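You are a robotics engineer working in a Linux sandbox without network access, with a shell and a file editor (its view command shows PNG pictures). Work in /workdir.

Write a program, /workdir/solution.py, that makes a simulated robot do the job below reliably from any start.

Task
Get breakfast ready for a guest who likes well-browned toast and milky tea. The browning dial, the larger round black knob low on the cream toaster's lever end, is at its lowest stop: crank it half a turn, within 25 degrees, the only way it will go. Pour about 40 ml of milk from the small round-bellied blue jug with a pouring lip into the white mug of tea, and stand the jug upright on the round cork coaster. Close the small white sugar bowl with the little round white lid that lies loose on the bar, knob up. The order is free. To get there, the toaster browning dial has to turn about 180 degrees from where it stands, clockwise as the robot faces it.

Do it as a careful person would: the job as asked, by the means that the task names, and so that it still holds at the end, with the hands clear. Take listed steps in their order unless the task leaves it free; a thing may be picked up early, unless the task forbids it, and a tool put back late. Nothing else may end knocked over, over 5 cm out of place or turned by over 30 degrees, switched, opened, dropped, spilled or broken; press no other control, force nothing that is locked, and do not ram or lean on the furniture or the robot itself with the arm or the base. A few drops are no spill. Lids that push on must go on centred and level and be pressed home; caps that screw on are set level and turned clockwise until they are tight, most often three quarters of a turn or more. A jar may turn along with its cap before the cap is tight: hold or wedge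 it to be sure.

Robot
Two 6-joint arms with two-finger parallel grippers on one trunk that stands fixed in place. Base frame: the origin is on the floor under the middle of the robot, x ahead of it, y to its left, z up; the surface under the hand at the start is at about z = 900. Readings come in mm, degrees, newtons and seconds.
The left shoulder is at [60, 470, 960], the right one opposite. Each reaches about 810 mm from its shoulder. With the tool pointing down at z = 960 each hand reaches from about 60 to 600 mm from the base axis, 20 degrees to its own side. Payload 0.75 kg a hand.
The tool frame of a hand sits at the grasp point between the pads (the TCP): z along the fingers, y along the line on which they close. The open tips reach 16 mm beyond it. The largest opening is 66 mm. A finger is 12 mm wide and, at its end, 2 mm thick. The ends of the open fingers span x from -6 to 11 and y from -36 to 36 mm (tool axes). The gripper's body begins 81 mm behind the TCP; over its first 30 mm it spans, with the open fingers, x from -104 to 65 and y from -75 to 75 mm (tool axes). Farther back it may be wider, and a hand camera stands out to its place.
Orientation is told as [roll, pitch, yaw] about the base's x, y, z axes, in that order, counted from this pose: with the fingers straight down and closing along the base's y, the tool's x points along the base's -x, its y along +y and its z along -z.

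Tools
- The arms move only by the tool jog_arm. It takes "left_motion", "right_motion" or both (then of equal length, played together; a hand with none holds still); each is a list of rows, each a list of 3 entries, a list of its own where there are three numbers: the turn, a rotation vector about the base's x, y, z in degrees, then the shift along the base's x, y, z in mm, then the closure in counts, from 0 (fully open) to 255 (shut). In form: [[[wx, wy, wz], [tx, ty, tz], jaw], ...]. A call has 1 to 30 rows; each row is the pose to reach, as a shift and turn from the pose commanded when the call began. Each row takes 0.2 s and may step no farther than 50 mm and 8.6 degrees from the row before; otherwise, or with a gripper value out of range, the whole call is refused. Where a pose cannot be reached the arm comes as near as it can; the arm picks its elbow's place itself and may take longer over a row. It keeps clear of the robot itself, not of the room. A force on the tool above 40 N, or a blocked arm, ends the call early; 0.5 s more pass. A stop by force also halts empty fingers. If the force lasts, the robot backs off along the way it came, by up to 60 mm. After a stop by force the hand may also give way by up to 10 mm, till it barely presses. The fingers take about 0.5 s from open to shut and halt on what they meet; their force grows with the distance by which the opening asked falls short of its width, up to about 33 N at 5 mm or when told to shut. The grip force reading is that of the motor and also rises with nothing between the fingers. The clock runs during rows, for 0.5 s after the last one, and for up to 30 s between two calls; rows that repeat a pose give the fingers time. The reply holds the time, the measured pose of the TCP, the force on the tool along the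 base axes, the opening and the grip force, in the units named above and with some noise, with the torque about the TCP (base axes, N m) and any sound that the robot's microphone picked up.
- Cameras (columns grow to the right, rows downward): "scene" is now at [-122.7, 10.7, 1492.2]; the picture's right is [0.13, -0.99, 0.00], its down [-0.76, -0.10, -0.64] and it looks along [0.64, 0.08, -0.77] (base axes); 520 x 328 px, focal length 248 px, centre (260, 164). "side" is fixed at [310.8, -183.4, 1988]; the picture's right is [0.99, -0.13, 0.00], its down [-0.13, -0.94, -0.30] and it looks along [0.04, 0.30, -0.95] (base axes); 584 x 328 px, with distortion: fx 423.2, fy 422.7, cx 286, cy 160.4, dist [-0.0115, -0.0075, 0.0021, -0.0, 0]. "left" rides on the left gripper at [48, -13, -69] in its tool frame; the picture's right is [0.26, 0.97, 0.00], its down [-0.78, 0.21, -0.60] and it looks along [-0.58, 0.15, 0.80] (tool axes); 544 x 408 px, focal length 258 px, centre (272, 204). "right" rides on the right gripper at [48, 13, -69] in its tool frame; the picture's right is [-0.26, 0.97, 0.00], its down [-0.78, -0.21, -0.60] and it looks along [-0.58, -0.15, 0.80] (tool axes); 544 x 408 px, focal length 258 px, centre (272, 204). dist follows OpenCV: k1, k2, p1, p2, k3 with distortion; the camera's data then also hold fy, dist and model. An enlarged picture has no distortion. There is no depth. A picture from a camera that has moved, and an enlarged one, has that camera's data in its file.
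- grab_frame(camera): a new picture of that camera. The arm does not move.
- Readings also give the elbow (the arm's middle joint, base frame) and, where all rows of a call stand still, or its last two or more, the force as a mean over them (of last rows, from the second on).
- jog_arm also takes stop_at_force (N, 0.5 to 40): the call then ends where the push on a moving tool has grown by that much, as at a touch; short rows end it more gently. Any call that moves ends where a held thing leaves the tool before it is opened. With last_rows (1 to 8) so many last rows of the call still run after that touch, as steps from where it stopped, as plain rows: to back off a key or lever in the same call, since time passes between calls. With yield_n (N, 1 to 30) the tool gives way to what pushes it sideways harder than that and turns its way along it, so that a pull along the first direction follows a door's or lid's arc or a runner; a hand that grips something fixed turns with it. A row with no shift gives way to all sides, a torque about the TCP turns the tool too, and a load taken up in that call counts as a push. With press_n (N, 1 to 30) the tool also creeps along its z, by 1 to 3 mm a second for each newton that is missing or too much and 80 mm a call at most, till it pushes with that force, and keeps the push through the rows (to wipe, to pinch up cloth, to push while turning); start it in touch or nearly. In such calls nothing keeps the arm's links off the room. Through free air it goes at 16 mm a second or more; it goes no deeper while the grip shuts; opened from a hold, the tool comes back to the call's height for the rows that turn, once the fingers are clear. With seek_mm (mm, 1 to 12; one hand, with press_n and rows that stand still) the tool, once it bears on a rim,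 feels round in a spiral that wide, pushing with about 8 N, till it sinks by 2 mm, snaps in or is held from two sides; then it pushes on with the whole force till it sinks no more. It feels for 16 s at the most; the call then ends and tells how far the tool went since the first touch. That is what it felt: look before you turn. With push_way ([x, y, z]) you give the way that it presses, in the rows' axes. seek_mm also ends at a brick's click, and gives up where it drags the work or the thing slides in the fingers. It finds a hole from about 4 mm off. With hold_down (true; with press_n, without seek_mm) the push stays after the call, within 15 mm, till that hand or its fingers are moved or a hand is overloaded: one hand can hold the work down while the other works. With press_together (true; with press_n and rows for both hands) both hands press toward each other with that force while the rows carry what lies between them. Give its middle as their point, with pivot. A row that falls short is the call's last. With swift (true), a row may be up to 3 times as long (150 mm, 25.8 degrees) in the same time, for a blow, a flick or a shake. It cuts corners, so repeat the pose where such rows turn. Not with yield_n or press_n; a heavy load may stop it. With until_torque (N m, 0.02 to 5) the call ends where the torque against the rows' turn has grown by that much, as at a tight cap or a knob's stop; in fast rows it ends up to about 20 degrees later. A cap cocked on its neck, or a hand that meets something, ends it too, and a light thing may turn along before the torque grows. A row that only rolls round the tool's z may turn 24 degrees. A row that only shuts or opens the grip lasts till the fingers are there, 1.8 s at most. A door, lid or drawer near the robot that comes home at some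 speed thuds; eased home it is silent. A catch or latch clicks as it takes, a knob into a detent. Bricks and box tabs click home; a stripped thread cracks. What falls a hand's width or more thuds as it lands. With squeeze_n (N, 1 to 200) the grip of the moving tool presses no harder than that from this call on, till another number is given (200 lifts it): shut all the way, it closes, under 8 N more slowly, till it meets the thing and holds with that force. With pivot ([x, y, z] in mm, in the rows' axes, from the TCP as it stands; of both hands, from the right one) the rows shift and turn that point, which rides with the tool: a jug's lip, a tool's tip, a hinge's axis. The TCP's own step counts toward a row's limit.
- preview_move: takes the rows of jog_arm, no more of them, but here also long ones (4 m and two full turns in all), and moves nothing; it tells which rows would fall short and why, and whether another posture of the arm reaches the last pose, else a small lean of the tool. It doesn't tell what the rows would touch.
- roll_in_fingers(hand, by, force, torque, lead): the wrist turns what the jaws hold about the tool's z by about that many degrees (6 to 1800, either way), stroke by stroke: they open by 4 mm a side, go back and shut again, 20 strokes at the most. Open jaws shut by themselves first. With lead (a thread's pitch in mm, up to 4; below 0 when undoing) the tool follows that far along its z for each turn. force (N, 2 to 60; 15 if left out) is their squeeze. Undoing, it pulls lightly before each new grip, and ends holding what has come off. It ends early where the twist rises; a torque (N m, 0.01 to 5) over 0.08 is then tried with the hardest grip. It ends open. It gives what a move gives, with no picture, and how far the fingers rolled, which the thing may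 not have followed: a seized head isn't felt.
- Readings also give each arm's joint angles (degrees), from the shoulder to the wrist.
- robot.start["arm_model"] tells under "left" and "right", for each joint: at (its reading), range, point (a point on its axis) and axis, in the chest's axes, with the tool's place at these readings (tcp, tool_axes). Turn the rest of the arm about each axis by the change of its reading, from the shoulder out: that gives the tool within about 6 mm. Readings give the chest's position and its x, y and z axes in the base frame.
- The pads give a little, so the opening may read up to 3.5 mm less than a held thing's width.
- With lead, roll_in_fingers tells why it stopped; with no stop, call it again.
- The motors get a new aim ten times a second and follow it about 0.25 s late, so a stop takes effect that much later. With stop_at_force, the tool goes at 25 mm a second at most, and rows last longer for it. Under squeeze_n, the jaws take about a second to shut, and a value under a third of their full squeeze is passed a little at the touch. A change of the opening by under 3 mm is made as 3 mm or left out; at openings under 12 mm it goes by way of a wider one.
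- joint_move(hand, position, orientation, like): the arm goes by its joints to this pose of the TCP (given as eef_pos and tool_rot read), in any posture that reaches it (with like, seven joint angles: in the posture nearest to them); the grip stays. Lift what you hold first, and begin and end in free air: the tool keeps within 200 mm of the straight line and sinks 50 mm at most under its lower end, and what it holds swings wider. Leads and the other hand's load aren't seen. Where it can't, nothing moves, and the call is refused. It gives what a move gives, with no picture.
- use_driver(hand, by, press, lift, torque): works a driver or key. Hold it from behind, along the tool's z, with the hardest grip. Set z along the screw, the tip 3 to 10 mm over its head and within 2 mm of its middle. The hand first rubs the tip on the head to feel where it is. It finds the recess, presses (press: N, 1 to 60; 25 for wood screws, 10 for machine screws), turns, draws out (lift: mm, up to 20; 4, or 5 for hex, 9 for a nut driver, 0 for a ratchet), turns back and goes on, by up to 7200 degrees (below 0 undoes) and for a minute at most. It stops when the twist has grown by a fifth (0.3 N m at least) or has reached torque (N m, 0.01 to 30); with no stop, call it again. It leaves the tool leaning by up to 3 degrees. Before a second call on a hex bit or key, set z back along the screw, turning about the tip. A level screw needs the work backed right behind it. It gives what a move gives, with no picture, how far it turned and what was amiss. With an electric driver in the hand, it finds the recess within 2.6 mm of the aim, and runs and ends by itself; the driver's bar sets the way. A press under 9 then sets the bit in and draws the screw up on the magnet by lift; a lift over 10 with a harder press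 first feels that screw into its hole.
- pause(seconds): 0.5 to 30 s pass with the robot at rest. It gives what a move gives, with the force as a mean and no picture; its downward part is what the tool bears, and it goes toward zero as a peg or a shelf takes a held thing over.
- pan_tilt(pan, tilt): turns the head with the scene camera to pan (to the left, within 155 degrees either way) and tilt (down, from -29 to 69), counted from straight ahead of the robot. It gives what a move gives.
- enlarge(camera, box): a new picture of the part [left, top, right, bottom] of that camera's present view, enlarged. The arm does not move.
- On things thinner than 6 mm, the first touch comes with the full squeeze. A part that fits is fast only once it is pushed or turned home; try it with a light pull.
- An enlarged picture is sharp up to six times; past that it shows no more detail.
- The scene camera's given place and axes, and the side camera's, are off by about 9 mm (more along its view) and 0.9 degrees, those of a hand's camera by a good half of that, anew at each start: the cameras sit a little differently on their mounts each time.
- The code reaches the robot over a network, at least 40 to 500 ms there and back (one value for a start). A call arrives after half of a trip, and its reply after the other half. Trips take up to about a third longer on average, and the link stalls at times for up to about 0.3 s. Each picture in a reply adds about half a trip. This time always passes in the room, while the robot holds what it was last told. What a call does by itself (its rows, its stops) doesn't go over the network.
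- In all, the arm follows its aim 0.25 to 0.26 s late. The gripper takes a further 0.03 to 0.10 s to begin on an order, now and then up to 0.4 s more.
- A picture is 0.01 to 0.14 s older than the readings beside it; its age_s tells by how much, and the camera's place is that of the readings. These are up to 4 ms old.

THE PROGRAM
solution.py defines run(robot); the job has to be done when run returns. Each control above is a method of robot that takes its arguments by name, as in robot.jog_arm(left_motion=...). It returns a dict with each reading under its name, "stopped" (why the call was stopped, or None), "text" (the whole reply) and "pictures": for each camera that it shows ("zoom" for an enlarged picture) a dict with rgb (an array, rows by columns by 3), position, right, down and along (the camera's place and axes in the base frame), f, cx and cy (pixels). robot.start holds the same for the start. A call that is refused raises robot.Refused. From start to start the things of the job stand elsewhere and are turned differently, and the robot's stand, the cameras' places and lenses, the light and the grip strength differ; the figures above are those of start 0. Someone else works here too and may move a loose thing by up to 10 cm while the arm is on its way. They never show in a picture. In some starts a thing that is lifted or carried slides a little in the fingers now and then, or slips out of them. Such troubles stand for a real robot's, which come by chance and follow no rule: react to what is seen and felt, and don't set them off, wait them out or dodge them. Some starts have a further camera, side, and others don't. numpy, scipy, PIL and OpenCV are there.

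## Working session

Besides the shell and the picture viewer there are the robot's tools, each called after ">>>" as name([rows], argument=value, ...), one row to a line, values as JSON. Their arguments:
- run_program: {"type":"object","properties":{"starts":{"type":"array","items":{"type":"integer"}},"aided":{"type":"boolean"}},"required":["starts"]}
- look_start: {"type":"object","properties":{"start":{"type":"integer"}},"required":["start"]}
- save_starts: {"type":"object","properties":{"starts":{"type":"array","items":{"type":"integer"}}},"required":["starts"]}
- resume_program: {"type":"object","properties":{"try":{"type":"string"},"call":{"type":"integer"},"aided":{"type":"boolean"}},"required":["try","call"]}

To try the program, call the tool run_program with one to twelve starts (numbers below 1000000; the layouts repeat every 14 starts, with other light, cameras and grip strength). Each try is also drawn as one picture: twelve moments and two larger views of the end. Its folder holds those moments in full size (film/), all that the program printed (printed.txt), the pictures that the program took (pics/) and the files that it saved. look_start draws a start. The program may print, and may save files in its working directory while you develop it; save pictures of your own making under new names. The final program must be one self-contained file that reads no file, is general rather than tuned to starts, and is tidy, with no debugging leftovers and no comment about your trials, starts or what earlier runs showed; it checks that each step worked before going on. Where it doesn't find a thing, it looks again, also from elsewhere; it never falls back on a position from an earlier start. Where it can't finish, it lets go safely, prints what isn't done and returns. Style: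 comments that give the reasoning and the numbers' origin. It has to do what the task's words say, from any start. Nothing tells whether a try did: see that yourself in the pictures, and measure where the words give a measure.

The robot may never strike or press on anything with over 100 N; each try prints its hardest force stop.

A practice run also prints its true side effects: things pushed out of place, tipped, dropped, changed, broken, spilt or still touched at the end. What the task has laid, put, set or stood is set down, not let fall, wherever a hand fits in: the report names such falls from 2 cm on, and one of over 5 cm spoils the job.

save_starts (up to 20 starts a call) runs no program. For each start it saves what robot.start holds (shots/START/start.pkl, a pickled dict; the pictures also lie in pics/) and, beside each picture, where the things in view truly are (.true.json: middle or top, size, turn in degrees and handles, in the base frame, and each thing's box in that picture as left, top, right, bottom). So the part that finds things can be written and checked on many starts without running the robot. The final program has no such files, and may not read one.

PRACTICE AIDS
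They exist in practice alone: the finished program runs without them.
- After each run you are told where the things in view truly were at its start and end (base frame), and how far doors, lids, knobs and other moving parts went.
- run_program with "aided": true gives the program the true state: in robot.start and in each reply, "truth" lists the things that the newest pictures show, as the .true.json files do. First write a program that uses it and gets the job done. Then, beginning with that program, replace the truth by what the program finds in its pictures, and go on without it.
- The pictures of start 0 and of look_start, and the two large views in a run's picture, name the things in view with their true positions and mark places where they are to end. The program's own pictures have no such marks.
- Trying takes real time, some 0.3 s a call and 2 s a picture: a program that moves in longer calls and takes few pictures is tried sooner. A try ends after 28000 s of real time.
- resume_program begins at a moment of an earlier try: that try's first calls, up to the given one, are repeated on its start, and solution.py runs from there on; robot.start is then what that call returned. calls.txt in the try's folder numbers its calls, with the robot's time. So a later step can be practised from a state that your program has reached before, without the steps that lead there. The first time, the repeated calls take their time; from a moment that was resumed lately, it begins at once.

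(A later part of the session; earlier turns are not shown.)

```bash
cd /workdir && wc -l src/*.py && cat src/a_geometry.py src/b_shapes.py src/c_fit.py
```

```text
  156 src/a_geometry.py
  177 src/b_shapes.py
  186 src/c_fit.py
  310 src/d_arm.py
  114 src/e_things.py
  329 src/f_bar.py
  331 src/g_milk.py
  101 src/h_dial.py
   78 src/i_lid.py
   36 src/z_run.py
 1818 total
"""Breakfast: turn up the toaster, pour milk into the tea, close the sugar bowl.

Each thing is known by its shape. The head camera finds it, and the hand's
camera fits that shape again close up, which also tells how far the hand truly
is from where the motors say. Every step is judged by a new look, and the next
one is planned from what that look shows.

Lengths are in mm, angles in degrees; a pose is a 4 x 4 matrix in the base frame.
"""
from contextlib import suppress
from functools import cached_property

import cv2
import numpy as np
from scipy.interpolate import CubicSpline, PchipInterpolator
from scipy.spatial.transform import Rotation

inv, norm = np.linalg.inv, np.linalg.norm

COUNTER = 900.0  # height of the bar, from the robot's description


class Trouble(Exception):
    """A step did not work out; the text says what was seen or felt."""


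class Moved(Trouble):
    """A thing is not where it was last seen."""

    def __init__(self, thing):
        super().__init__(f"the {thing.name} is not where it was")
        self.thing = thing


class Blocked(Trouble):
    """Trying again is of no use until something else has changed."""


# ---------------------------------------------------------------- geometry
# These helpers also take arrays of angles and stacks of poses.

def unit(v):
    v = np.asarray(v, float)
    return v / np.maximum(norm(v, axis=-1, keepdims=True), 1e-9)


def wrap(angle):
    return (angle + 180) % 360 - 180


def bearing(v):
    return np.degrees(np.arctan2(v[..., 1], v[..., 0]))


def shift(x, y, z):
    place = np.stack(np.broadcast_arrays(x, y, z), -1)
    pose = np.tile(np.eye(4), place.shape[:-1] + (1, 1))
    pose[..., :3, 3] = place
    return pose


def turn(i, j, angle):
    """The turn that takes axis i toward axis j."""
    angle = np.radians(angle)
    pose = np.tile(np.eye(4), np.shape(angle) + (1, 1))
    pose[..., i, i] = pose[..., j, j] = np.cos(angle)
    pose[..., j, i], pose[..., i, j] = np.sin(angle), -np.sin(angle)
    return pose


def rx(angle):
    return turn(1, 2, angle)


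def ry(angle):
    return turn(2, 0, angle)


def rz(angle):
    return turn(0, 1, angle)


def origin(pose):
    return pose[..., :3, 3]


def rotate(pose, vectors):
    return np.asarray(vectors, float) @ np.swapaxes(pose[..., :3, :3], -1, -2)


def apply(pose, points):
    """A point, or rows of points, of the pose's own frame in the outer frame."""
    moved = rotate(pose, points)
    return moved + (origin(pose) if np.ndim(points) == 1 else origin(pose)[..., None, :])


def nudge(pose, step):
    """The pose after a step: shift and rotation vector about its own origin."""
    step = np.asarray(step, float)
    spin = Rotation.from_rotvec(step[..., 3:].reshape(-1, 3), degrees=True).as_matrix()
    spun = spin.reshape(step.shape[:-1] + (3, 3)) @ pose[..., :3, :3]
    moved = shift(*np.moveaxis(origin(pose) + step[..., :3], -1, 0))
    moved[..., :3, :3] = spun
    return moved


def step_between(start, end):
    """The step that nudges start onto end."""
    spin = end[..., :3, :3] @ np.swapaxes(start[..., :3, :3], -1, -2)
    spin = Rotation.from_matrix(spin.reshape(-1, 3, 3)).as_rotvec(degrees=True)
    offset = origin(end) - origin(start)
    return np.concatenate([offset, spin.reshape(offset.shape)], -1)


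def lever(arm):
    """Turns a step about one point into the same step about a point `arm` away."""
    matrix = np.eye(6)
    matrix[:3, 3:] = np.radians(np.cross(np.eye(3), arm)).T
    return matrix


def straight(start, end, count):
    return nudge(start, np.linspace(0, 1, count)[:, None] * step_between(start, end))


def heading(pose):
    return bearing(pose[..., :3, 0])


def lean(pose):
    return np.degrees(np.arccos(np.clip(pose[..., 2, 2], -1, 1)))


def standing(pose, height):
    """The same place and heading, but upright and at that height."""
    return shift(pose[0, 3], pose[1, 3], height) @ rz(heading(pose))


def pointing(azimuth, dip):
    """Fingers toward azimuth and `dip` below level, the hand's camera under them."""
    return rz(azimuth) @ ry(90 + np.asarray(dip))


def spread(*sigmas):
    """Covariance of independent errors."""
    return np.diag(np.square(sigmas, dtype=float))


def grid(*axes):
    return np.stack(np.meshgrid(*axes, indexing="ij"), -1).reshape(-1, len(axes)).astype(float)


def around_zero(reach, step):
    return np.arange(-int(reach / step), int(reach / step) + 1) * step


# ------------------------------------------------------------------ shapes
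# A shape tells which edges it shows to an eye: points on them, their outward
# normals, and which of them have the background on the outer side. Its tint is
# the way in which it differs from that background (lighter, bluer, greener).

def smoothed(points, pieces, kind):
    points = np.asarray(points, float)
    knots = np.r_[0, np.cumsum(norm(np.diff(points, axis=0), axis=1) ** 0.7)]
    places = np.arange((len(points) - 1) * pieces + 1) / pieces
    return kind(knots, points)(np.interp(places, np.arange(len(points)), knots))


class Turned:
    """A body turned about z, perhaps with a handle toward +x and a lip toward -x.

    profile: (radius, height) up the outside and down the inside.
    handle: (x, height) along its middle; tube: its half thickness and half width.
    lip: how far it stands out, its angular half width, the height where it begins.
    """

    FINE = 4  # cells per mm in the tables that tell inside from outside

    def __init__(self, profile, tint, handle=None, tube=None, lip=None):
        self.tint, self.tube, self.lip = unit(tint), tube, lip
        profile = smoothed(profile, 5, PchipInterpolator)
        self.radius, self.height = profile.max(0)
        self.middle = np.array([0, 0, self.height / 2])
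        r, z = profile.T[..., None]
        a = np.radians(np.arange(0, 361, 5))
        r = r + self.bulge(a, z)
        self.skins = [np.stack([r * np.cos(a), r * np.sin(a), z + 0 * a], -1)]
        self.section = np.zeros((150 * self.FINE, 100 * self.FINE), np.uint8)
        closed = np.r_[profile, [[0, profile[-1, 1]], [0, profile[0, 1]]]]
        cv2.fillPoly(self.section, [np.int32(closed * self.FINE * 16)], 1, shift=4)
        if handle:
            line = smoothed(handle, 8, CubicSpline)
            middle = np.insert(line, 1, 0, axis=1)[:, None]
            across = np.cross([0, -1, 0], unit(np.gradient(middle, axis=0)))
            a = np.radians(np.arange(0, 361, 20))[:, None]
            self.skins.append(middle + across * tube[0] * np.cos(a) - np.array([0, tube[1], 0]) * np.sin(a))
            drawn = cv2.polylines(np.ones_like(self.section), [np.int32(line * self.FINE * 16)], False, 0, shift=4)
            self.from_handle = cv2.distanceTransform(drawn, cv2.DIST_L2, 5) / self.FINE
        self.normals = [unit(np.cross(np.gradient(s, axis=1), np.gradient(s, axis=0))) for s in self.skins]
        self.parts = [s[::3, ::2].reshape(-1, 3) for s in self.skins]

    def bulge(self, angle, z):
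        if not self.lip:
            return 0 * angle * z
        size, width, begin = self.lip
        aside = wrap(np.degrees(angle) - 180)
        rise = np.clip((z - begin) / (self.height - begin), 0, 1.2)
        return size * np.exp(-(aside / width) ** 2) * rise ** 1.2

    def inside(self, points):
        x, y, z = np.moveaxis(points, -1, 0)
        r = np.hypot(x, y) - self.bulge(np.arctan2(y, x), z)
        rows, columns = self.section.shape
        row, at_r, at_x = (np.clip(v * self.FINE + 0.5, 0, n - 1).astype(int)
                           for v, n in ((z, rows), (r, columns), (x, columns)))
        hit = self.section[row, at_r] > 0
        if self.tube:
            hit |= np.hypot(self.from_handle[row, at_x] / self.tube[0], y / self.tube[1]) < 1
        return hit & (z >= 0)

    def edges(self, eye, gap):
        # An edge lies wherever the skin turns away from the eye.
        found = []
        for skin, normal in zip(self.skins, self.normals):
            facing = np.sum(normal * (skin - eye), -1)
            both = np.dstack([skin, normal])
            for di, dj in ((1, 0), (0, 1)):
                here, there = facing[:len(facing) - di, :facing.shape[1] - dj], facing[di:, dj:]
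                i, j = np.nonzero(here * there < 0)
                share = (here[i, j] / (here[i, j] - there[i, j]))[:, None]
                found.append(both[i, j] * (1 - share) + both[i + di, j + dj] * share)
        found = np.vstack(found)
        _, sparse = np.unique(np.round(found[:, :3] / gap) @ [1, 1e3, 1e6], return_index=True)
        points, normals = found[sparse, :3], unit(found[sparse, 3:])
        rays = unit(eye - points) * np.r_[0.5, 2:130:2][:, None, None]
        seen = ~self.inside(points + 0.7 * normals + rays).any(0)
        outer = ~self.inside(points + 1.2 * normals - rays).any(0)
        return points[seen], normals[seen], outer[seen]


class Lines:
    """Straight edges, each as its two ends and a direction out of the thing."""

    def __init__(self, lines, tint):
        self.tint, self.lines = unit(tint), np.array(lines, float)

    def edges(self, eye, gap):
        points, normals = [], []
        for start, end, out in self.lines:
            count = int(norm(end - start) / gap) + 1
            along = start + (end - start) * (np.arange(count)[:, None] + 0.5) / count
            normal = unit(np.cross(end - start, along - eye))
            points.append(along)
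            normals.append(normal * np.sign(normal @ out)[:, None])
        points = np.vstack(points)
        return points, np.vstack(normals), np.ones(len(points), bool)


class Silhouettes:
    """The outer edges of several shapes of one tint, each with its pose."""

    def __init__(self, middle, *members):
        self.members, self.tint, self.middle = members, members[0][0].tint, np.array(middle, float)

    def edges(self, eye, gap):
        found = []
        for shape, pose in self.members:
            points, normals, outer = shape.edges(apply(inv(pose), eye), 0.7 * gap)
            found.append((apply(pose, points[outer]), rotate(pose, normals[outer]), outer[outer]))
        return [np.concatenate(column) for column in zip(*found)]


# The crockery's measures are those of its outlines in calibrated pictures.
WHITE, BLUE, CORK, BLACK = (1, 0.7, 0), (0, 1, 0), (1, -0.5, 0), (-1, 0, 0)
JUG_PROFILE = [
    (20, 0), (26.4, 0), (27.8, 1.5), (31.1, 10.9), (34.4, 21.2), (37.3, 35), (36.1, 46.9), (32.5, 62.2),
    (30.2, 73.2), (29.2, 81.6), (29.8, 91), (31, 98.4), (30.6, 99.4), (29.4, 100), (28.3, 99.4), (27.8, 98.2),
    (26.6, 91), (25.8, 82), (26.3, 73), (28.2, 62), (32.3, 46.9), (34.4, 34), (31.8, 21), (24, 5)]
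MUG_PROFILE = [
    (25, 0), (32.7, 0), (36.3, 2), (37.6, 5.6), (38.4, 45), (39.1, 85), (39.2, 93), (38.3, 94.2), (36.7, 95),
    (35.8, 94.3), (35.1, 93), (34.1, 85), (33.7, 45), (33, 10)]
JUG = Turned(JUG_PROFILE, BLUE, tube=(4.1, 6.5), lip=(8.4, 19.7, 67.6), handle=[
    (27.6, 75.3), (35.3, 83.2), (46.1, 87.7), (65, 79.9), (71, 62.5), (62.9, 44.9), (50, 32.1), (33, 23.4)])
MUG = Turned(MUG_PROFILE, WHITE, tube=(4.5, 7.5), handle=[
    (37.9, 72.6), (44.6, 79), (53.7, 80.4), (66.7, 69.6), (70, 53.6), (64.1, 38.5), (52.2, 23.8), (36, 17.5)])
SEAT = 58.0  # height of the lid's underside when its brim lies on the bowl's rim
BOWL_SIDE = [(20, 0), (28.4, 0), (28.6, 0.9), (29.5, 4.2), (35, 12), (42.4, 23.1), (44.4, 33.7), (41.8, 45.7),
             (38.9, 54.8), (37.9, 58.2), (38.8, 63.3)]
LID_TOP = [(38.9, 8.6), (38.3, 10.3), (30.1, 13.5), (18.1, 17.3), (8.2, 19.5), (5.9, 20.6), (5.1, 23.7),
           (7.5, 26.6), (9.8, 30.5), (8.4, 34.5), (5.1, 36), (0, 36)]
BOWL = Turned(BOWL_SIDE + [(38.3, 64.3), (36.4, 65), (35.2, 64), (34.4, 62.5), (33.9, 58.1), (36.4, 53.3), (40, 40)],
              WHITE)
LID = Turned([(28, 0), (32.2, 0), (33, 1), (33, 6), (34, 7), (38.3, 7)] + LID_TOP, WHITE)
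CLOSED_BOWL = Turned(BOWL_SIDE + [(radius, SEAT + height) for radius, height in LID_TOP], WHITE)
COASTER = Turned([(40, 0), (49, 0), (50, 1), (50, 5), (49, 6), (40, 6)], CORK)


# The toaster is known by the black parts of its lever end: dial, cancel button,
# the lever's slot and the plinth. The origin is on the bar below the dial, in
# the plane of that end; x goes into the toaster.
DIAL_HEIGHT, DIAL_RADIUS, DIAL_DEPTH = 38.0, 11.8, 9.8
DIAL = Turned([(9, 0), (11.5, 0), (DIAL_RADIUS, 0.3), (11.4, 5), (11.1, 8.6), (9.9, DIAL_DEPTH), (0, DIAL_DEPTH)], BLACK)
BUTTON = Turned([(3, 0), (6, 0), (6.3, 0.3), (6.3, 3), (5.1, 4.2), (0, 4.2)], BLACK)
PANEL = Silhouettes(
    (0, 20, 50), (DIAL, shift(0, 0, DIAL_HEIGHT) @ ry(-90)), (BUTTON, shift(0, 60, 38.5) @ ry(-90)),
    (Lines([[(-0.7, 33.7, 73), (-0.7, 33.7, 120), (0, 1, 0)], [(-0.7, 26.3, 73), (-0.7, 26.3, 120), (0, -1, 0)],
            [(-0.7, 27.3, 72.8), (-0.7, 32.7, 72.8), (0, 0, -1)], [(0, -10, 16.6), (0, 70, 16.6), (0, 0, 1)]], BLACK),
     np.eye(4)))


def finger_points(points, width):
    """Both fingers' points in the tool frame; y is given from the pad outward."""
    return [(np.array(points, float) + [0, width / 2, 0]) * [1, side, 1] for side in (1, -1)]


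def finger_edges(width):
    """The outline of the fingers' front halves, measured like the crockery."""
    ends = [(8.6, 2, 16), (15.7, 16.5, -18), (7.6, -0.1, 16), (-0.1, -0.1, 16.2), (-1.1, -0.1, 16.2), (-23, 6, -45)]
    lines = []
    for side, p in zip((1, -1), finger_points(ends, width)):
        lines += [(p[0], p[1], (1, side, 0)), (p[2], p[3], (0, -side, 1)), (p[4], p[5], (-1, -side, 0))]
    return Lines(lines, BLACK)


def finger_parts(width):
    """Convex pieces that cover the fingers: the blades and their roots."""
    blade = [(9, 0, 16), (9, 2, 16), (-1, 0, 16), (-1, 2, 16), (22, 5, -45), (22, 28, -45), (-23, 6, -45),
             (-23, 28, -45)]
    root = [(16, 3, -18), (16, 16, -18), (29, 5, -37), (29, 24, -37), (30, 6, -52), (30, 26, -52), (-26, 7, -55),
            (-26, 30, -55), (10, 7, -70), (10, 30, -70), (-26, 9, -85), (-26, 30, -85)]
    return finger_points(blade, width) + finger_points(root, width)


# ------------------------------------------------ fitting shapes to pictures

def camera_pose(data):
    pose = shift(*data["position"])
    pose[:3, :3] = np.transpose([data["right"], data["down"], data["along"]])
    return pose


class Picture:
    """A picture, its camera's pose, and a mask of what is not to be looked at."""

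    def __init__(self, data, pose):
        self.rgb, self.pose = np.asarray(data["rgb"]), pose
        self.f, self.centre = data["f"], np.array([data["cx"], data["cy"]])
        self.size = np.array(self.rgb.shape[1::-1])
        # Differences of logarithms don't depend on brightness or colour cast.
        red, green, blue = cv2.split(np.log(cv2.GaussianBlur(np.float32(self.rgb), (0, 0), 0.8) + 20))
        self.tones = np.dstack([(red + green + blue) / 3, 1.5 * (blue - red), 1.5 * (green - (red + blue) / 2)])
        self.hidden = np.ones(self.rgb.shape[:2], np.uint8)
        self.hidden[3:-3, 3:-3] = 0
        self.gradients = {}

    @property
    def eye(self):
        return origin(self.pose)

    def project(self, points):
        local = apply(inv(self.pose), points)
        depth = np.maximum(local[..., 2], 1)
        return self.centre + self.f * local[..., :2] / depth[..., None], depth

    def hide(self, pose, parts):
        for part in parts:
            pixels, depth = self.project(apply(pose, part))
            if np.any(depth > 3):
                hull = cv2.convexHull(np.int32(np.clip(pixels[depth > 3], -2e4, 2e4)))
                cv2.fillConvexPoly(self.hidden, hull, 1)
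                cv2.polylines(self.hidden, [hull], True, 1, 6)
        self.gradients = {}

    def shows(self, pixels):
        u, v = np.moveaxis(np.clip(pixels, 0, self.size - 1).astype(int), -1, 0)
        return self.hidden[v, u] == 0

    def sample(self, pixels):
        return cv2.remap(self.tones, np.float32(pixels - 0.5), None, cv2.INTER_LINEAR,
                         borderMode=cv2.BORDER_REPLICATE)

    def outline(self, shape, pose, gap=2.0):
        """The shape's edges: points, normals in the picture, and which are outer."""
        points, normals, outer = shape.edges(apply(inv(pose), self.eye), gap)
        return apply(pose, points), unit(rotate(inv(self.pose) @ pose, normals)[:, :2]), outer

    def slopes(self, coarse):
        """The tones' gradients along the columns and rows, at 1/coarse the size."""
        if coarse not in self.gradients:
            tones = self.tones
            if coarse > 1:
                tones = cv2.resize(cv2.GaussianBlur(tones, (0, 0), 0.7 * coarse), None, fx=1 / coarse, fy=1 / coarse,
                                   interpolation=cv2.INTER_AREA)
            slopes = np.dstack(np.gradient(tones, axis=(1, 0)))
            slopes[cv2.resize(self.hidden, tones.shape[1::-1], interpolation=cv2.INTER_NEAREST) > 0] = 0
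            slopes[[0, -1]] = slopes[:, [0, -1]] = 0
            self.gradients[coarse] = slopes
        return self.gradients[coarse]


def tint_bonus(change, tint):
    """1 for an edge whose inner side has the thing's tint, down to 0.1 for the reverse."""
    return 0.55 + 0.45 * np.clip(2 * unit(change) @ tint, -1, 1)


def rate(picture, shape, pose, offsets, step):
    """For each offset, the share of the shape's edges that have a match within about `step`."""
    points, normals, outer = picture.outline(shape, pose, max(3.0, step))
    local = apply(inv(picture.pose), points)
    coarse = max(1, round(0.7 * step * picture.f / max(np.median(local[:, 2]), 20)))
    slopes = picture.slopes(coarse)
    offsets, score = rotate(inv(picture.pose), offsets), 0
    for point, (nu, nv), is_outer in zip(local, normals, outer):
        moved = point + offsets
        pixels = (picture.centre + picture.f * moved[:, :2] / np.maximum(moved[:, 2:], 1)) / coarse
        u, v = np.clip(pixels, 0, np.array(slopes.shape[1::-1]) - 1).astype(int).T
        du, dv = np.split(slopes[v, u], 2, axis=1)
        across, along = -(nu * du + nv * dv), nu * dv - nv * du
        power = np.sum(across ** 2, 1)
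        match = power / (power + 4 * np.sum(along ** 2, 1) + 0.03 ** 2)  # 0.03: well over the grain
        score = score + (match * tint_bonus(across, shape.tint) if is_outer else match)
    return score / len(points)


def nearest_edges(picture, pixels, normals, outer, tint, reach):
    """Pixels to the best edge along each normal, and how clear that edge is (0 to 1)."""
    step = max(0.5, reach / 16)
    offsets = around_zero(reach + step, step)
    lines = pixels[:, None] + offsets[:, None] * normals[:, None]
    aside = 1.5 * normals[:, None, ::-1] * [-1, 1]
    tones = sum(picture.sample(lines + k * aside) for k in (-1, 0, 1)) / 3
    change, offsets = (tones[:, :-2] - tones[:, 2:]) / (2 * step), offsets[1:-1]
    strength = norm(change, axis=-1) * np.where(outer[:, None], tint_bonus(change, tint), 1)
    before, here, after = strength[:, :-2], strength[:, 1:-1], strength[:, 2:]
    offsets, peak = offsets[1:-1], (here >= before) & (here > after)
    best = np.argmax(peak * np.sqrt(here) * np.exp(-0.8 * (offsets / reach) ** 2), 1)
    before, here, after, peak = (a[np.arange(len(best)), best] for a in (before, here, after, peak))
    fine = np.clip(0.5 * (before - after) / np.minimum(before - 2 * here + after, -1e-9), -0.5, 0.5)
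    return offsets[best] + step * fine, peak * np.clip((here - 0.008) / 0.03, 0, 1)


def evidence(picture, shape, pose):
    """Edges that have a match count for the pose, those in view without one against it."""
    points, normals, outer = picture.outline(shape, pose)
    pixels, depth = picture.project(points)
    scale = picture.f / np.median(depth)
    miss, clear = nearest_edges(picture, pixels, normals, outer, shape.tint, max(2, 2.5 * scale))
    return np.sum((np.sqrt(clear) * np.exp(-(miss / scale / 1.3) ** 2) - 0.4) * picture.shows(pixels))


class Fit:
    """A shape's pose in a picture, pulled from `start` onto the nearest edges.

    prior, cov: the pose that was expected and its uncertainty. `quality` is the
    share of the edges in view that match within 0.6 mm, `seen` the share in view.
    """

    def __init__(self, picture, shape, start, prior, cov, reaches=(5, 4, 3, 2, 1.5, 1, 1)):
        self.shape, self.pose, self.cov, self.quality, self.seen = shape, start, cov, 0.0, 0.0
        weight = inv(cov)
        for reach in reaches:
            points, normals, outer = picture.outline(shape, self.pose)
            pixels, depth = picture.project(points)
            shown = picture.shows(pixels)
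            if shown.sum() < 12:
                self.quality = 0.0
                break
            points, normals, outer, pixels, depth = (a[shown] for a in (points, normals, outer, pixels, depth))
            # How many pixels each edge point moves along its normal per mm of the thing.
            slant = np.sum(normals * (pixels - picture.centre), 1)
            gain = rotate(picture.pose, np.c_[picture.f * normals, -slant]) / depth[:, None]
            scale = norm(gain, axis=1)
            miss, clear = nearest_edges(picture, pixels, normals, outer, shape.tint, max(2, reach * np.median(scale)))
            miss, gain = miss / scale, gain / scale[:, None]
            slope = np.c_[gain, np.radians(np.cross(points - origin(self.pose), gain))]
            pull, step = weight @ step_between(self.pose, prior), np.zeros(6)
            for width in reach / np.array([2, 3, 4, 4]):
                # Stray edges count for little; neighbours share their errors, hence the 4.
                trust = clear / (1 + ((miss - slope @ step) / width) ** 2) ** 2 / max(width, 0.5) ** 2 / 4
                self.cov = inv((slope.T * trust) @ slope + weight)
                step = self.cov @ ((slope.T * trust) @ miss + pull)
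            self.pose, self.seen = nudge(self.pose, step), shown.mean()
            self.quality = np.mean(clear * (abs(miss - slope @ step) < 0.6))
        self.step = step_between(prior, self.pose)
        self.surprise = np.sqrt(self.step @ weight @ self.step)  # in standard deviations

    def merit(self):
        return self.quality * np.sqrt(self.seen) - 0.004 * self.surprise ** 2


def peaks(places, scores, count, apart):
    """Indices of the best scores whose places lie at least `apart` from each other."""
    scores, best = scores.copy(), []
    for _ in range(count):
        best.append(int(scores.argmax()))
        scores[norm(places - places[best[-1]], axis=1) < apart] = -np.inf
    return best


def locate(picture, shape, prior, cov):
    """The best fit within three standard deviations of the prior pose."""
    middle = apply(prior, shape.middle)
    to_middle = lever(middle - origin(prior))
    place_cov = (to_middle @ cov @ to_middle.T)[:3, :3]
    ray = unit(middle - picture.eye)
    side = unit(np.cross(ray, picture.pose[:3, 1]))
    axes = np.array([side, np.cross(ray, side), ray])
    reach = np.minimum(3 * np.sqrt(np.diag(axes @ place_cov @ axes.T)), 60)
    starts = [prior]
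    if reach.max() > 5:
        in_depth = max(3, 0.025 * norm(middle - picture.eye))  # changes the apparent size by 2.5 %
        offsets = grid(*map(around_zero, reach, (2, 2, in_depth))) @ axes
        scores = rate(picture, shape, prior, offsets, 2)
        # Give each offset the turn that most likely comes with it.
        likely = cov @ to_middle[:3].T @ inv(place_cov)
        starts += [nudge(prior, likely @ offsets[i]) for i in peaks(offsets, scores, 3, 6)]
    return max((Fit(picture, shape, start, prior, cov) for start in starts), key=Fit.merit)
```

```bash
cd /workdir && cat src/d_arm.py src/e_things.py
```

```text
# -------------------------------------------------------------------- arms
# Lengths, the upper arm's bend and the ranges (less a few degrees) are those of
# robot.start["arm_model"], with the left arm's readings mirrored onto the right.

UPPER_ARM, FOREARM, HAND, BEND = 305.9, 300.0, 199.7, 11.23
LOWEST, HIGHEST = np.array([[-175, -104, 2, -175, -105, -175], [175, 70, 178, 175, 126, 175.0]])
STRETCH = UPPER_ARM + FOREARM - 6  # farther out the elbow is too straight to steer by
# The straighter the elbow, the more force the joints' friction reads as. With the jug held it is
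# 28 N where the wrist is EASY_REACH from the shoulder, and the 40 N that stop a move at FULL_REACH.
EASY_REACH, FULL_REACH = 545, 582
DOWN = ry(180)  # the pose from which roll, pitch and yaw are counted
OPEN, AJAR, SHUT = 0, 100, 255  # jaw counts; ajar is 40 mm

# Spheres (x, y, z, radius) in the tool frame that cover the open hand: fingers,
# slide rail, the camera, the bracket opposite it, and the motors up to the wrist.
HAND_SPHERES = np.array(
    [(x, side * y, z, r) for side in (1, -1) for x, y, z, r in [
        (4, 34, 12, 5), (2, 38, -2, 9), (0, 43, -20, 16), (3, 48, -46, 26), (-6, 50, -72, 20),
        (-6, 70, -95, 18), (-6, 35, -97, 22), (54, 14, -79, 15)]]
    + [(25, 0, -100, 25), (-45, 0, -112, 25), (-82, 0, -105, 30), (0, 0, -125, 38), (0, 0, -165, 36),
       (0, 0, -200, 38)], float)


def stride(steps):
    """The size of steps, where a degree counts as 6 mm: about the ratio of a row's two limits."""
    return np.maximum(norm(steps[:, :3], axis=1), 6 * norm(steps[:, 3:], axis=1))


class Arm:
    """One arm: its kinematics, its true pose as far as known, and its moves.

    The true pose is the read one plus an error that a Kalman filter learns from
    pictures. Its state: six joint offsets, a shift against the head camera's
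    map, and a step that holds only near the posture of the last look.
    """

    LOCAL = np.array([3, 3, 3, 0.8, 0.8, 0.8])  # what joint offsets leave unexplained

    def __init__(self, robot, side):
        self.robot, self.side = robot, side
        self.outward = 1 if side == "left" else -1
        self.signs = np.array([-1, 1, 1, -1, 1, -1]) if side == "left" else np.ones(6)
        self.shoulder = shift(60, 470 * self.outward, 960)
        self.read(robot.start)
        self.aim, self.jaw, self.stopped = self.q, OPEN, None
        self.held, self.grip = None, None  # the thing in the fingers and its pose in the tool frame
        self.mount = inv(self.reading) @ camera_pose(robot.start["pictures"][side])  # the camera's given place
        self.camera = self.mount
        # Sized to the "some millimetres and 2 to 6 degrees" that the readings are off.
        self.state, self.last_look = np.zeros(15), self.q
        self.cov = spread(1.3, 1.3, 1.6, 2.6, 2.2, 2.6, 16, 12, 2, *self.LOCAL)

    # Kinematics

    def frames(self, q):
        """Each joint's frame, and last the tool's."""
        q = np.moveaxis(q, -1, 0)
        waist = self.shoulder @ rz(q[0])
        elbow = waist @ ry(q[1] + BEND) @ shift(0, 0, UPPER_ARM) @ ry(q[2] - BEND)
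        forearm = elbow @ shift(0, 0, FOREARM) @ rz(q[3])
        wrist = forearm @ ry(q[4])
        return waist, waist, elbow, forearm, wrist, wrist, wrist @ rz(q[5]) @ shift(0, 0, HAND)

    def forward(self, q):
        return self.frames(q)[-1]

    def wrist(self, pose):
        """The wrist's centre as seen from the shoulder."""
        return apply(pose, [0, 0, -HAND]) - origin(self.shoulder)

    def inverse(self, pose, bent):
        """Joint angles with the wrist bent down (1) or up (-1); out of reach, the nearest."""
        wrist = self.wrist(pose)
        span = np.clip(norm(wrist, axis=-1), 50, STRETCH)
        slope = np.degrees(np.arctan2(norm(wrist[..., :2], axis=-1), wrist[..., 2]))
        above, below = (np.degrees(np.arccos((a * a + span ** 2 - b * b) / (2 * a * span)))
                        for a, b in ((UPPER_ARM, FOREARM), (FOREARM, UPPER_ARM)))
        rest = ry(-slope - below) @ rz(-bearing(wrist)) @ pose
        return np.stack([bearing(wrist), slope - above - BEND, above + below + BEND, bearing(bent * rest[..., :2, 2]),
                         bent * lean(rest), bearing(bent * rest[..., 2, :2] * [-1, 1])], -1)

    def effect(self, q):
        """How the filter's state moves the tool at these joint angles."""
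        *joints, tool = self.frames(q)
        columns = []
        for frame, axis in zip(joints, (2, 1, 1, 2, 1, 2)):
            axis = frame[..., :3, axis]
            columns.append(np.concatenate([np.radians(np.cross(axis, origin(tool) - origin(frame))), axis], -1))
        same = np.broadcast_to(np.eye(6), q.shape[:-1] + (6, 6))
        return np.concatenate([np.stack(columns, -1), same[..., :3], same * self.nearness(q)[..., None, None]], -1)

    def nearness(self, q):
        apart = step_between(self.forward(self.last_look), self.forward(q)) / np.repeat([200, 50], 3)
        return np.exp(-np.sum(apart ** 2, -1))

    def true(self, q):
        return nudge(self.forward(q), self.effect(q) @ self.state)

    def solve(self, pose, bent=None):
        """The joint readings at which the tool truly has that pose."""
        bent = bent or self.bent
        q = self.inverse(pose, bent)
        for _ in range(2):
            q = self.inverse(nudge(pose, -self.effect(q) @ self.state), bent)
        return q

    def slack(self, q):
        """Room to the nearest limit: degrees to a joint's end or a straight wrist, or 2.5 mm of reach each."""
        reach = FULL_REACH - norm(self.wrist(self.forward(q)), axis=-1)
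        return np.min([np.minimum(q - LOWEST, HIGHEST - q).min(-1), abs(q[..., 4]) - 8, reach / 2.5], 0)

    def raised(self, pose, rise):
        """The pose lifted by that much; far out it is also drawn in, so that rising never strains the reach."""
        wrist, rise = self.wrist(pose) - self.state[6:9], max(rise, 0)
        span = max(EASY_REACH, norm(wrist) - 0.3 * rise)
        most = np.sqrt(max(span ** 2 - (wrist[2] + rise) ** 2, 1))
        return shift(*(wrist[:2] * min(0, most / norm(wrist[:2]) - 1)), rise) @ pose

    def sweep(self, start, end, count=40):
        """Poses from start to end on an arc about the shoulder; an upright load stays upright."""
        ends, rests = [], []
        for pose in (start, end):
            wrist, azimuth = self.wrist(pose), bearing(pose[:3, 2])
            ends.append([bearing(wrist), norm(wrist[:2]), wrist[2], wrap(azimuth - bearing(wrist))])
            rests.append(rz(-azimuth) @ shift(*-origin(pose)) @ pose)
        swing, out, up, aside = np.linspace(*ends, count).T
        return self.shoulder @ rz(swing) @ shift(out, 0, up) @ rz(aside) @ straight(*rests, count) @ shift(0, 0, HAND)

    def spheres(self, q, grip=None, load=()):
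        """Centres and radii of spheres that cover hand, forearm and a load."""
        pose, elbow = self.true(q), origin(self.frames(q)[2])[..., None, :]
        hand = apply(pose, HAND_SPHERES[:, :3])
        centres = [hand, elbow + (hand[..., -1:, :] - elbow) * np.linspace(0, 0.85, 6)[:, None]]
        radii = [HAND_SPHERES[:, 3], np.full(6, 38)]
        if len(load):
            centres.append(apply(pose @ grip, load[:, :3]))
            radii.append(load[:, 3])
        return np.concatenate(centres, -2), np.concatenate(radii)

    # Readings and pictures

    def read(self, reply):
        self.reading = shift(*reply[self.side + "_eef_pos"])
        self.reading[:3, :3] = Rotation.from_euler("xyz", reply[self.side + "_tool_rot"], degrees=True).as_matrix()
        self.reading = self.reading @ DOWN
        self.bent = 1 if reply[self.side + "_joint angles"][5] >= 0 else -1
        self.q = self.inverse(self.reading, self.bent)  # finer than the joint readings, which are rounded
        self.width = reply[self.side + "_width"]

    @property
    def pose(self):
        return self.true(self.q)

    def calibrate(self):
        """Finds the camera's place on the hand from where the open fingers show."""
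        picture = Picture(self.robot.grab_frame(camera=self.side)["pictures"][self.side], self.camera)
        fingers, cov = finger_edges(self.width), spread(5, 5, 5, 0.35, 0.35, 0.35)
        offsets = grid(*[around_zero(reach, 1.3) for reach in (16, 12, 16)])
        start = shift(*offsets[rate(picture, fingers, np.eye(4), offsets, 1.3).argmax()])
        fit = Fit(picture, fingers, start, np.eye(4), cov, reaches=(2, 1.5, 1, 1, 0.7, 0.7))
        if fit.quality > 0.5:
            self.camera = inv(fit.pose) @ self.camera
        return fit.quality > 0.5

    def picture(self):
        return self.placed(self.robot.grab_frame(camera=self.side)["pictures"][self.side])

    def placed(self, data):
        self.reading = camera_pose(data) @ inv(self.mount)  # the arm may have crept since its last reply
        self.q = self.inverse(self.reading, self.bent)
        self.refresh()
        picture = Picture(data, self.pose @ self.camera)
        picture.hide(self.pose, finger_parts(self.width))
        return picture

    def refresh(self):
        """Before a look: the local error has faded as the arm left the place where it was measured."""
        keep = np.r_[np.ones(9), np.full(6, self.nearness(self.q))]
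        self.state, self.last_look = keep * self.state, self.q
        self.cov = keep[:, None] * self.cov * keep + np.diag((1 - keep ** 2) * np.r_[np.zeros(9), self.LOCAL ** 2])

    def learn(self, fit, effect, cov):
        """Kalman update from a fit whose prior had covariance cov and depends so on the state."""
        gain = self.cov @ effect.T @ inv(cov)
        self.state = self.state + gain @ fit.step
        self.cov = self.cov - gain @ (cov - fit.cov) @ gain.T

    # Moves

    def call(self, command, aim, **arguments):
        try:
            reply = getattr(self.robot, command)(**arguments)
        except self.robot.Refused as refusal:
            raise Trouble(f"a move of the {self.side} arm was refused: {refusal}") from refusal
        self.read(reply)
        self.stopped = reply["stopped"]
        self.aim = self.q if self.stopped else aim
        if self.stopped:
            raise Trouble(f"the {self.side} arm was stopped: {self.stopped}")

    def jump(self, q):
        """Goes by the joints, for long ways with an empty hand."""
        pose = self.forward(q)
        angles = Rotation.from_matrix((pose @ DOWN)[:3, :3]).as_euler("xyz", degrees=True)
        self.call("joint_move", q, hand=self.side, position=origin(pose).tolist(), orientation=angles.tolist(),
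                  like=np.insert(q * self.signs, 2, 0).tolist())

    def send(self, aims):
        """One row for each aim, or more where a row's limits of 50 mm and 8.6 degrees ask for it."""
        ends = np.vstack([self.aim, aims])
        steps = step_between(self.forward(ends[:-1]), self.forward(ends[1:]))
        aims = np.vstack([np.linspace(start, end, int(size / 42) + 2)[1:]
                          for start, end, size in zip(ends, ends[1:], stride(steps))])
        for first in range(0, len(aims), 30):
            batch = aims[first:first + 30]
            steps = step_between(self.forward(self.aim), self.forward(batch))
            rows = [[step[3:].tolist(), step[:3].tolist(), int(self.jaw)] for step in steps]
            self.call("jog_arm", batch[-1], **{self.side + "_motion": rows})

    def trailing(self, q):
        """The least and most by which friction leaves each joint's reading beyond its aim.

        Measured in slow moves to and fro; the shoulder trails the more, the
        farther out it has to lift the hand and the heavier the load is.
        """
        out = norm((apply(self.forward(q), [0, 0, -120]) - origin(self.shoulder))[:2])
        sag = 0.003 * out * (self.held.mass if self.held else 0)
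        return (np.array([-0.2, -0.3 + 0.001 * out + sag, -0.15, -0.25, -0.15, -0.2]),
                np.array([0.2, -0.45 + 0.0063 * out + sag, 0.8, 0.25, 0.4, 0.2]))

    def follow(self, path, pace=15.0):
        """Leads the readings along a path of joint angles at about `pace` mm a row.

        Far out, friction alone can stop the arm in free air. There, and only
        there, it goes on more slowly after a stop.
        """
        path = np.atleast_2d(path)
        for tries_left in (2, 1, 0):
            try:
                return self.lead(path, pace)
            except Trouble:
                far_out = norm(self.wrist(self.reading)) > EASY_REACH + 15
                if not (tries_left and far_out and "force" in (self.stopped or "")):
                    raise
                path, pace = path[min(norm(path - self.q, axis=1).argmin() + 1, len(path) - 1):], pace / 2

    def lead(self, path, pace):
        if self.stopped:  # rows count from the aim, which is unknown after a stop: set a new one
            self.jump(self.q - np.mean(self.trailing(self.q), 0))
        path = np.vstack([self.q, path])
        poses = self.forward(path)
        length = np.cumsum(np.r_[0, stride(step_between(poses[:-1], poses[1:])) + 1e-6])
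        count = int(length[-1] / pace) + (3 if length[-1] > pace else 1)
        speed = np.minimum(np.minimum(np.arange(count), np.arange(count)[::-1]) + 1, 3)  # eases in and out
        places = np.cumsum(speed) / speed.sum() * length[-1]
        path = np.transpose([np.interp(places, length, joint) for joint in path.T])
        lag, last, aims = self.q - self.aim, self.q, []
        least, most = self.trailing(self.q)
        under, over = np.minimum(lag - least, 0), np.maximum(lag - most, 0)  # a load adds its own share
        for q in path:
            # A joint that turns back has to be led across its whole band of friction.
            least, most = self.trailing(q)
            lag = np.clip(lag - 6 * (q - last), least + under, most + over)
            aims.append(np.clip(q - lag, LOWEST, HIGHEST))
            last = q
        self.send(aims)

    def glide(self, pose, pace=15.0):
        """Moves the tool in a straight line."""
        self.follow(self.solve(straight(self.pose, pose, 12)[1:]), pace)

    def settle(self, pose, point=(0, 0, 0), within=1.0):
        """Brings a point that rides on the tool to where it belongs at that pose.

        The big joints stick and slip by 2 to 3 mm at the hand, so the rest is
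        made up with the wrist alone, for under a degree of lean.
        """
        for _ in range(5):
            wrist = apply(self.pose, [0, 0, -HAND])
            have, want = apply(self.pose, point) - wrist, apply(pose, point) - wrist
            spin = np.degrees(np.cross(unit(have), unit(want)))
            if norm(self.wrist(self.pose) - self.wrist(pose)) > 3.5 * within:
                self.follow(self.solve(pose))
            elif np.radians(norm(spin)) * norm(have) > within:
                turned = nudge(self.reading @ shift(0, 0, -HAND), np.r_[0, 0, 0, spin]) @ shift(0, 0, HAND)
                self.follow(self.inverse(turned, self.bent))
            else:
                break

    def touch_down(self, pose):
        """Lowers the load to that tool pose, and on until something holds the tool up.

        The arm gives about 1 mm per newton, so this presses only lightly.
        """
        for depth in (5, 10, 15, 20):
            self.glide(shift(0, 0, -depth) @ pose, 4)
            if self.pose[2, 3] > pose[2, 3] - depth + 3:
                break
        self.send([self.q - np.clip(self.q - self.aim, *self.trailing(self.q))])  # stops pressing

    def set_jaw(self, jaw):
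        self.jaw = jaw
        self.send([self.aim] * 3)

    def back_off(self):
        """Back and up at 38 degrees, which clears handles, rims and the toaster's lever."""
        x, y, z = -70 * pointing(bearing(self.pose[:3, 2]), 38)[:3, 2]
        self.glide(self.raised(shift(x, y, 0) @ self.pose, z), 10)


# --------------------------------------------------- things and finding them

class Thing:
    """One thing of the job, and where it was last seen.

    blueness: the range of its second tone. Blue glaze gives 0.7 to 1.5, white
    china and the toaster about 0, cork -0.7; the colour cast adds up to 0.3.
    blocks: upright rounded boxes that cover it, as centre x, y, half sizes x, y,
    corner radius and height. spheres: cover it while it is carried. mass: about, in kg.
    forms: the shapes by which it is found; they lack handle and lip, to match however it is turned.
    """

    def __init__(self, name, shape, blueness, blocks, spheres=(), mass=0, forms=None):
        self.name, self.shape, self.blueness, self.mass = name, shape, blueness, mass
        self.blocks, self.spheres = np.array(blocks, float), np.array(spheres, float)
        self.forms = forms or [shape]
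        self.pose, self.seen = None, False
        self.doubt = np.array([3, 3, 0.5, 0.3, 0.3, 0.7 if shape in self.forms else 2])  # of its pose on the map

    def has_colour(self, picture, pose):
        points, _, _ = picture.outline(self.forms[0], pose)
        pixels, _ = picture.project(points)
        body = cv2.fillConvexPoly(np.zeros_like(picture.hidden), cv2.convexHull(np.int32(pixels)), 1) > picture.hidden
        return body.any() and self.blueness[0] < np.median(picture.tones[body, 1]) < self.blueness[1]

    def identify(self, picture, pose, cov, least):
        """The fit near that pose, with form and heading found afresh; None under the least quality."""
        fits = [locate(picture, form, pose, cov) for form in self.forms]
        if self.shape not in self.forms and fits[0].quality > 0.3:
            body, angles = fits[0].pose, np.arange(0, 360, 2.5)
            scores = np.array([evidence(picture, self.shape, body @ rz(a)) for a in angles])
            cov = cov + spread(0, 0, 0, 0, 0, 8)
            fits = [Fit(picture, self.shape, body @ rz(a), pose @ rz(a), cov, (3, 2, 1.5, 1, 1))
                    for a in angles[peaks(angles[:, None], scores, 4, 15)]]
        fit = max(fits, key=lambda f: evidence(picture, f.shape, f.pose))
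        return fit if fit.quality > least and fit.seen > 0.3 and self.has_colour(picture, fit.pose) else None

    def candidates(self, picture, height, count=3):
        """The likeliest places in a wide picture, over all of the bar that the arms reach."""
        places, scores = [], []
        offsets = grid(around_zero(72, 4), around_zero(72, 4), [0])
        # The outline hardly changes within a cell of 144 mm.
        for x, y in grid(np.arange(280, 720, 144), around_zero(580, 144)):
            cell = shift(x, y, height)
            places.append(origin(cell) + offsets)
            scores.append(rate(picture, self.forms[0], cell, offsets, 3))
        places, scores = np.vstack(places), np.concatenate(scores)
        poses = [shift(*places[i]) for i in peaks(places, scores, 2 * count, 35) if scores[i] > 0.1]
        return [pose for pose in poses if self.has_colour(picture, pose)][:count]


def job_things():
    white, ring = (-0.5, 0.5), [(x, y) for x in (-18, 18) for y in (-18, 18)]
    return [
        Thing("mug", MUG, white, [(0, 0, 0, 0, 39, 95), (55, 0, 13, 0, 8, 85)], forms=[Turned(MUG_PROFILE, WHITE)]),
        Thing("jug", JUG, (0.4, 3), [(0, 0, 0, 0, 38, 100), (55, 0, 14, 0, 7, 92)], forms=[Turned(JUG_PROFILE, BLUE)],
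              spheres=[(0, 0, 37, 37), (0, 0, 72, 29), (52, 0, 66, 24), (-30, 0, 92, 9)]
              + [(0.8 * x, 0.8 * y, 10, 10) for x, y in ring], mass=0.3),
        Thing("sugar bowl", BOWL, white, [(0, 0, 0, 0, 45, 65)], forms=[BOWL, CLOSED_BOWL]),
        # The toaster is 170 wide, 270 long and 190 high; its lever stands out 27 at the top.
        Thing("toaster", PANEL, (-0.6, 0.5), [(135, 30, 105, 55, 30, 195), (-12, 30, 10, 12, 5, 172)]),
        Thing("lid", LID, white, [(0, 0, 0, 0, 39, 18), (0, 0, 0, 0, 10, 36)],
              spheres=[(1.1 * x, 1.1 * y, 11, 11) for x, y in ring], mass=0.05),
        Thing("coaster", COASTER, (-2, -0.15), [(0, 0, 0, 0, 50, 6)])]


class Camera:
    """Wide and close views through one of the robot's cameras."""

    def __init__(self, robot, name, place, lean):
        """place makes a Picture of a picture's data; lean is the degrees by which its axes may be off."""
        self.robot, self.name, self.place, self.lean = robot, name, place, lean
        self.data = robot.grab_frame(camera=name)["pictures"][name]
        self.whole = place(self.data)

    def doubt(self, pose, aside, turned):
        """Covariance of a thing's pose in these pictures, given how far it may be shifted and turned.

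        Along the line of sight, the camera's own error and the blur of the
        edges, which changes a thing's size by up to 2 %, add about 16 mm.
        """
        ray = np.r_[unit(origin(pose) - self.whole.eye), 0, 0, 0]
        return spread(aside, aside, aside / 2, self.lean, self.lean, turned) + 16 ** 2 * np.outer(ray, ray)

    def enlarged(self, centre, zoom):
        half = self.whole.size / zoom / 2
        centre = np.clip(centre, half, self.whole.size - half)
        box = [int(round(v)) for v in (*(centre - half), *(centre + half))]
        return self.robot.enlarge(camera=self.name, box=box)["pictures"]["zoom"]

    def close_up(self, point, radius=80):
        centre, depth = self.whole.project(point)
        zoom = np.clip(self.whole.size[1] * depth / (2 * radius * self.whole.f), 1, 6)  # 6: sharp up to there
        return self.place(self.enlarged(centre, zoom))

    @cached_property
    def wide(self):
        """The whole view, with the band that shows the bar pieced together from enlargements."""
        if self.whole.eye[2] < COUNTER + 450:  # from this near, the plain view is fine enough
            return self.whole
        zoom = 2.5
        size = np.int32(self.whole.size * zoom)
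        data = {**self.data, **{key: self.data[key] * zoom for key in ("f", "cx", "cy")}}
        data["rgb"] = cv2.resize(self.whole.rgb, tuple(size), interpolation=cv2.INTER_CUBIC)
        row = self.whole.project([450, 0, COUNTER + 40])[0][1]
        for share in (0.2, 0.5, 0.8):
            tile = self.enlarged(np.array([share * self.whole.size[0], row]), zoom)
            k = data["f"] / tile["f"]
            warp = np.array([[k, 0, data["cx"] - k * tile["cx"]], [0, k, data["cy"] - k * tile["cy"]]])
            cv2.warpAffine(np.asarray(tile["rgb"]), warp, tuple(size), data["rgb"], cv2.INTER_LINEAR,
                           cv2.BORDER_TRANSPARENT)
        return self.place(data)
```

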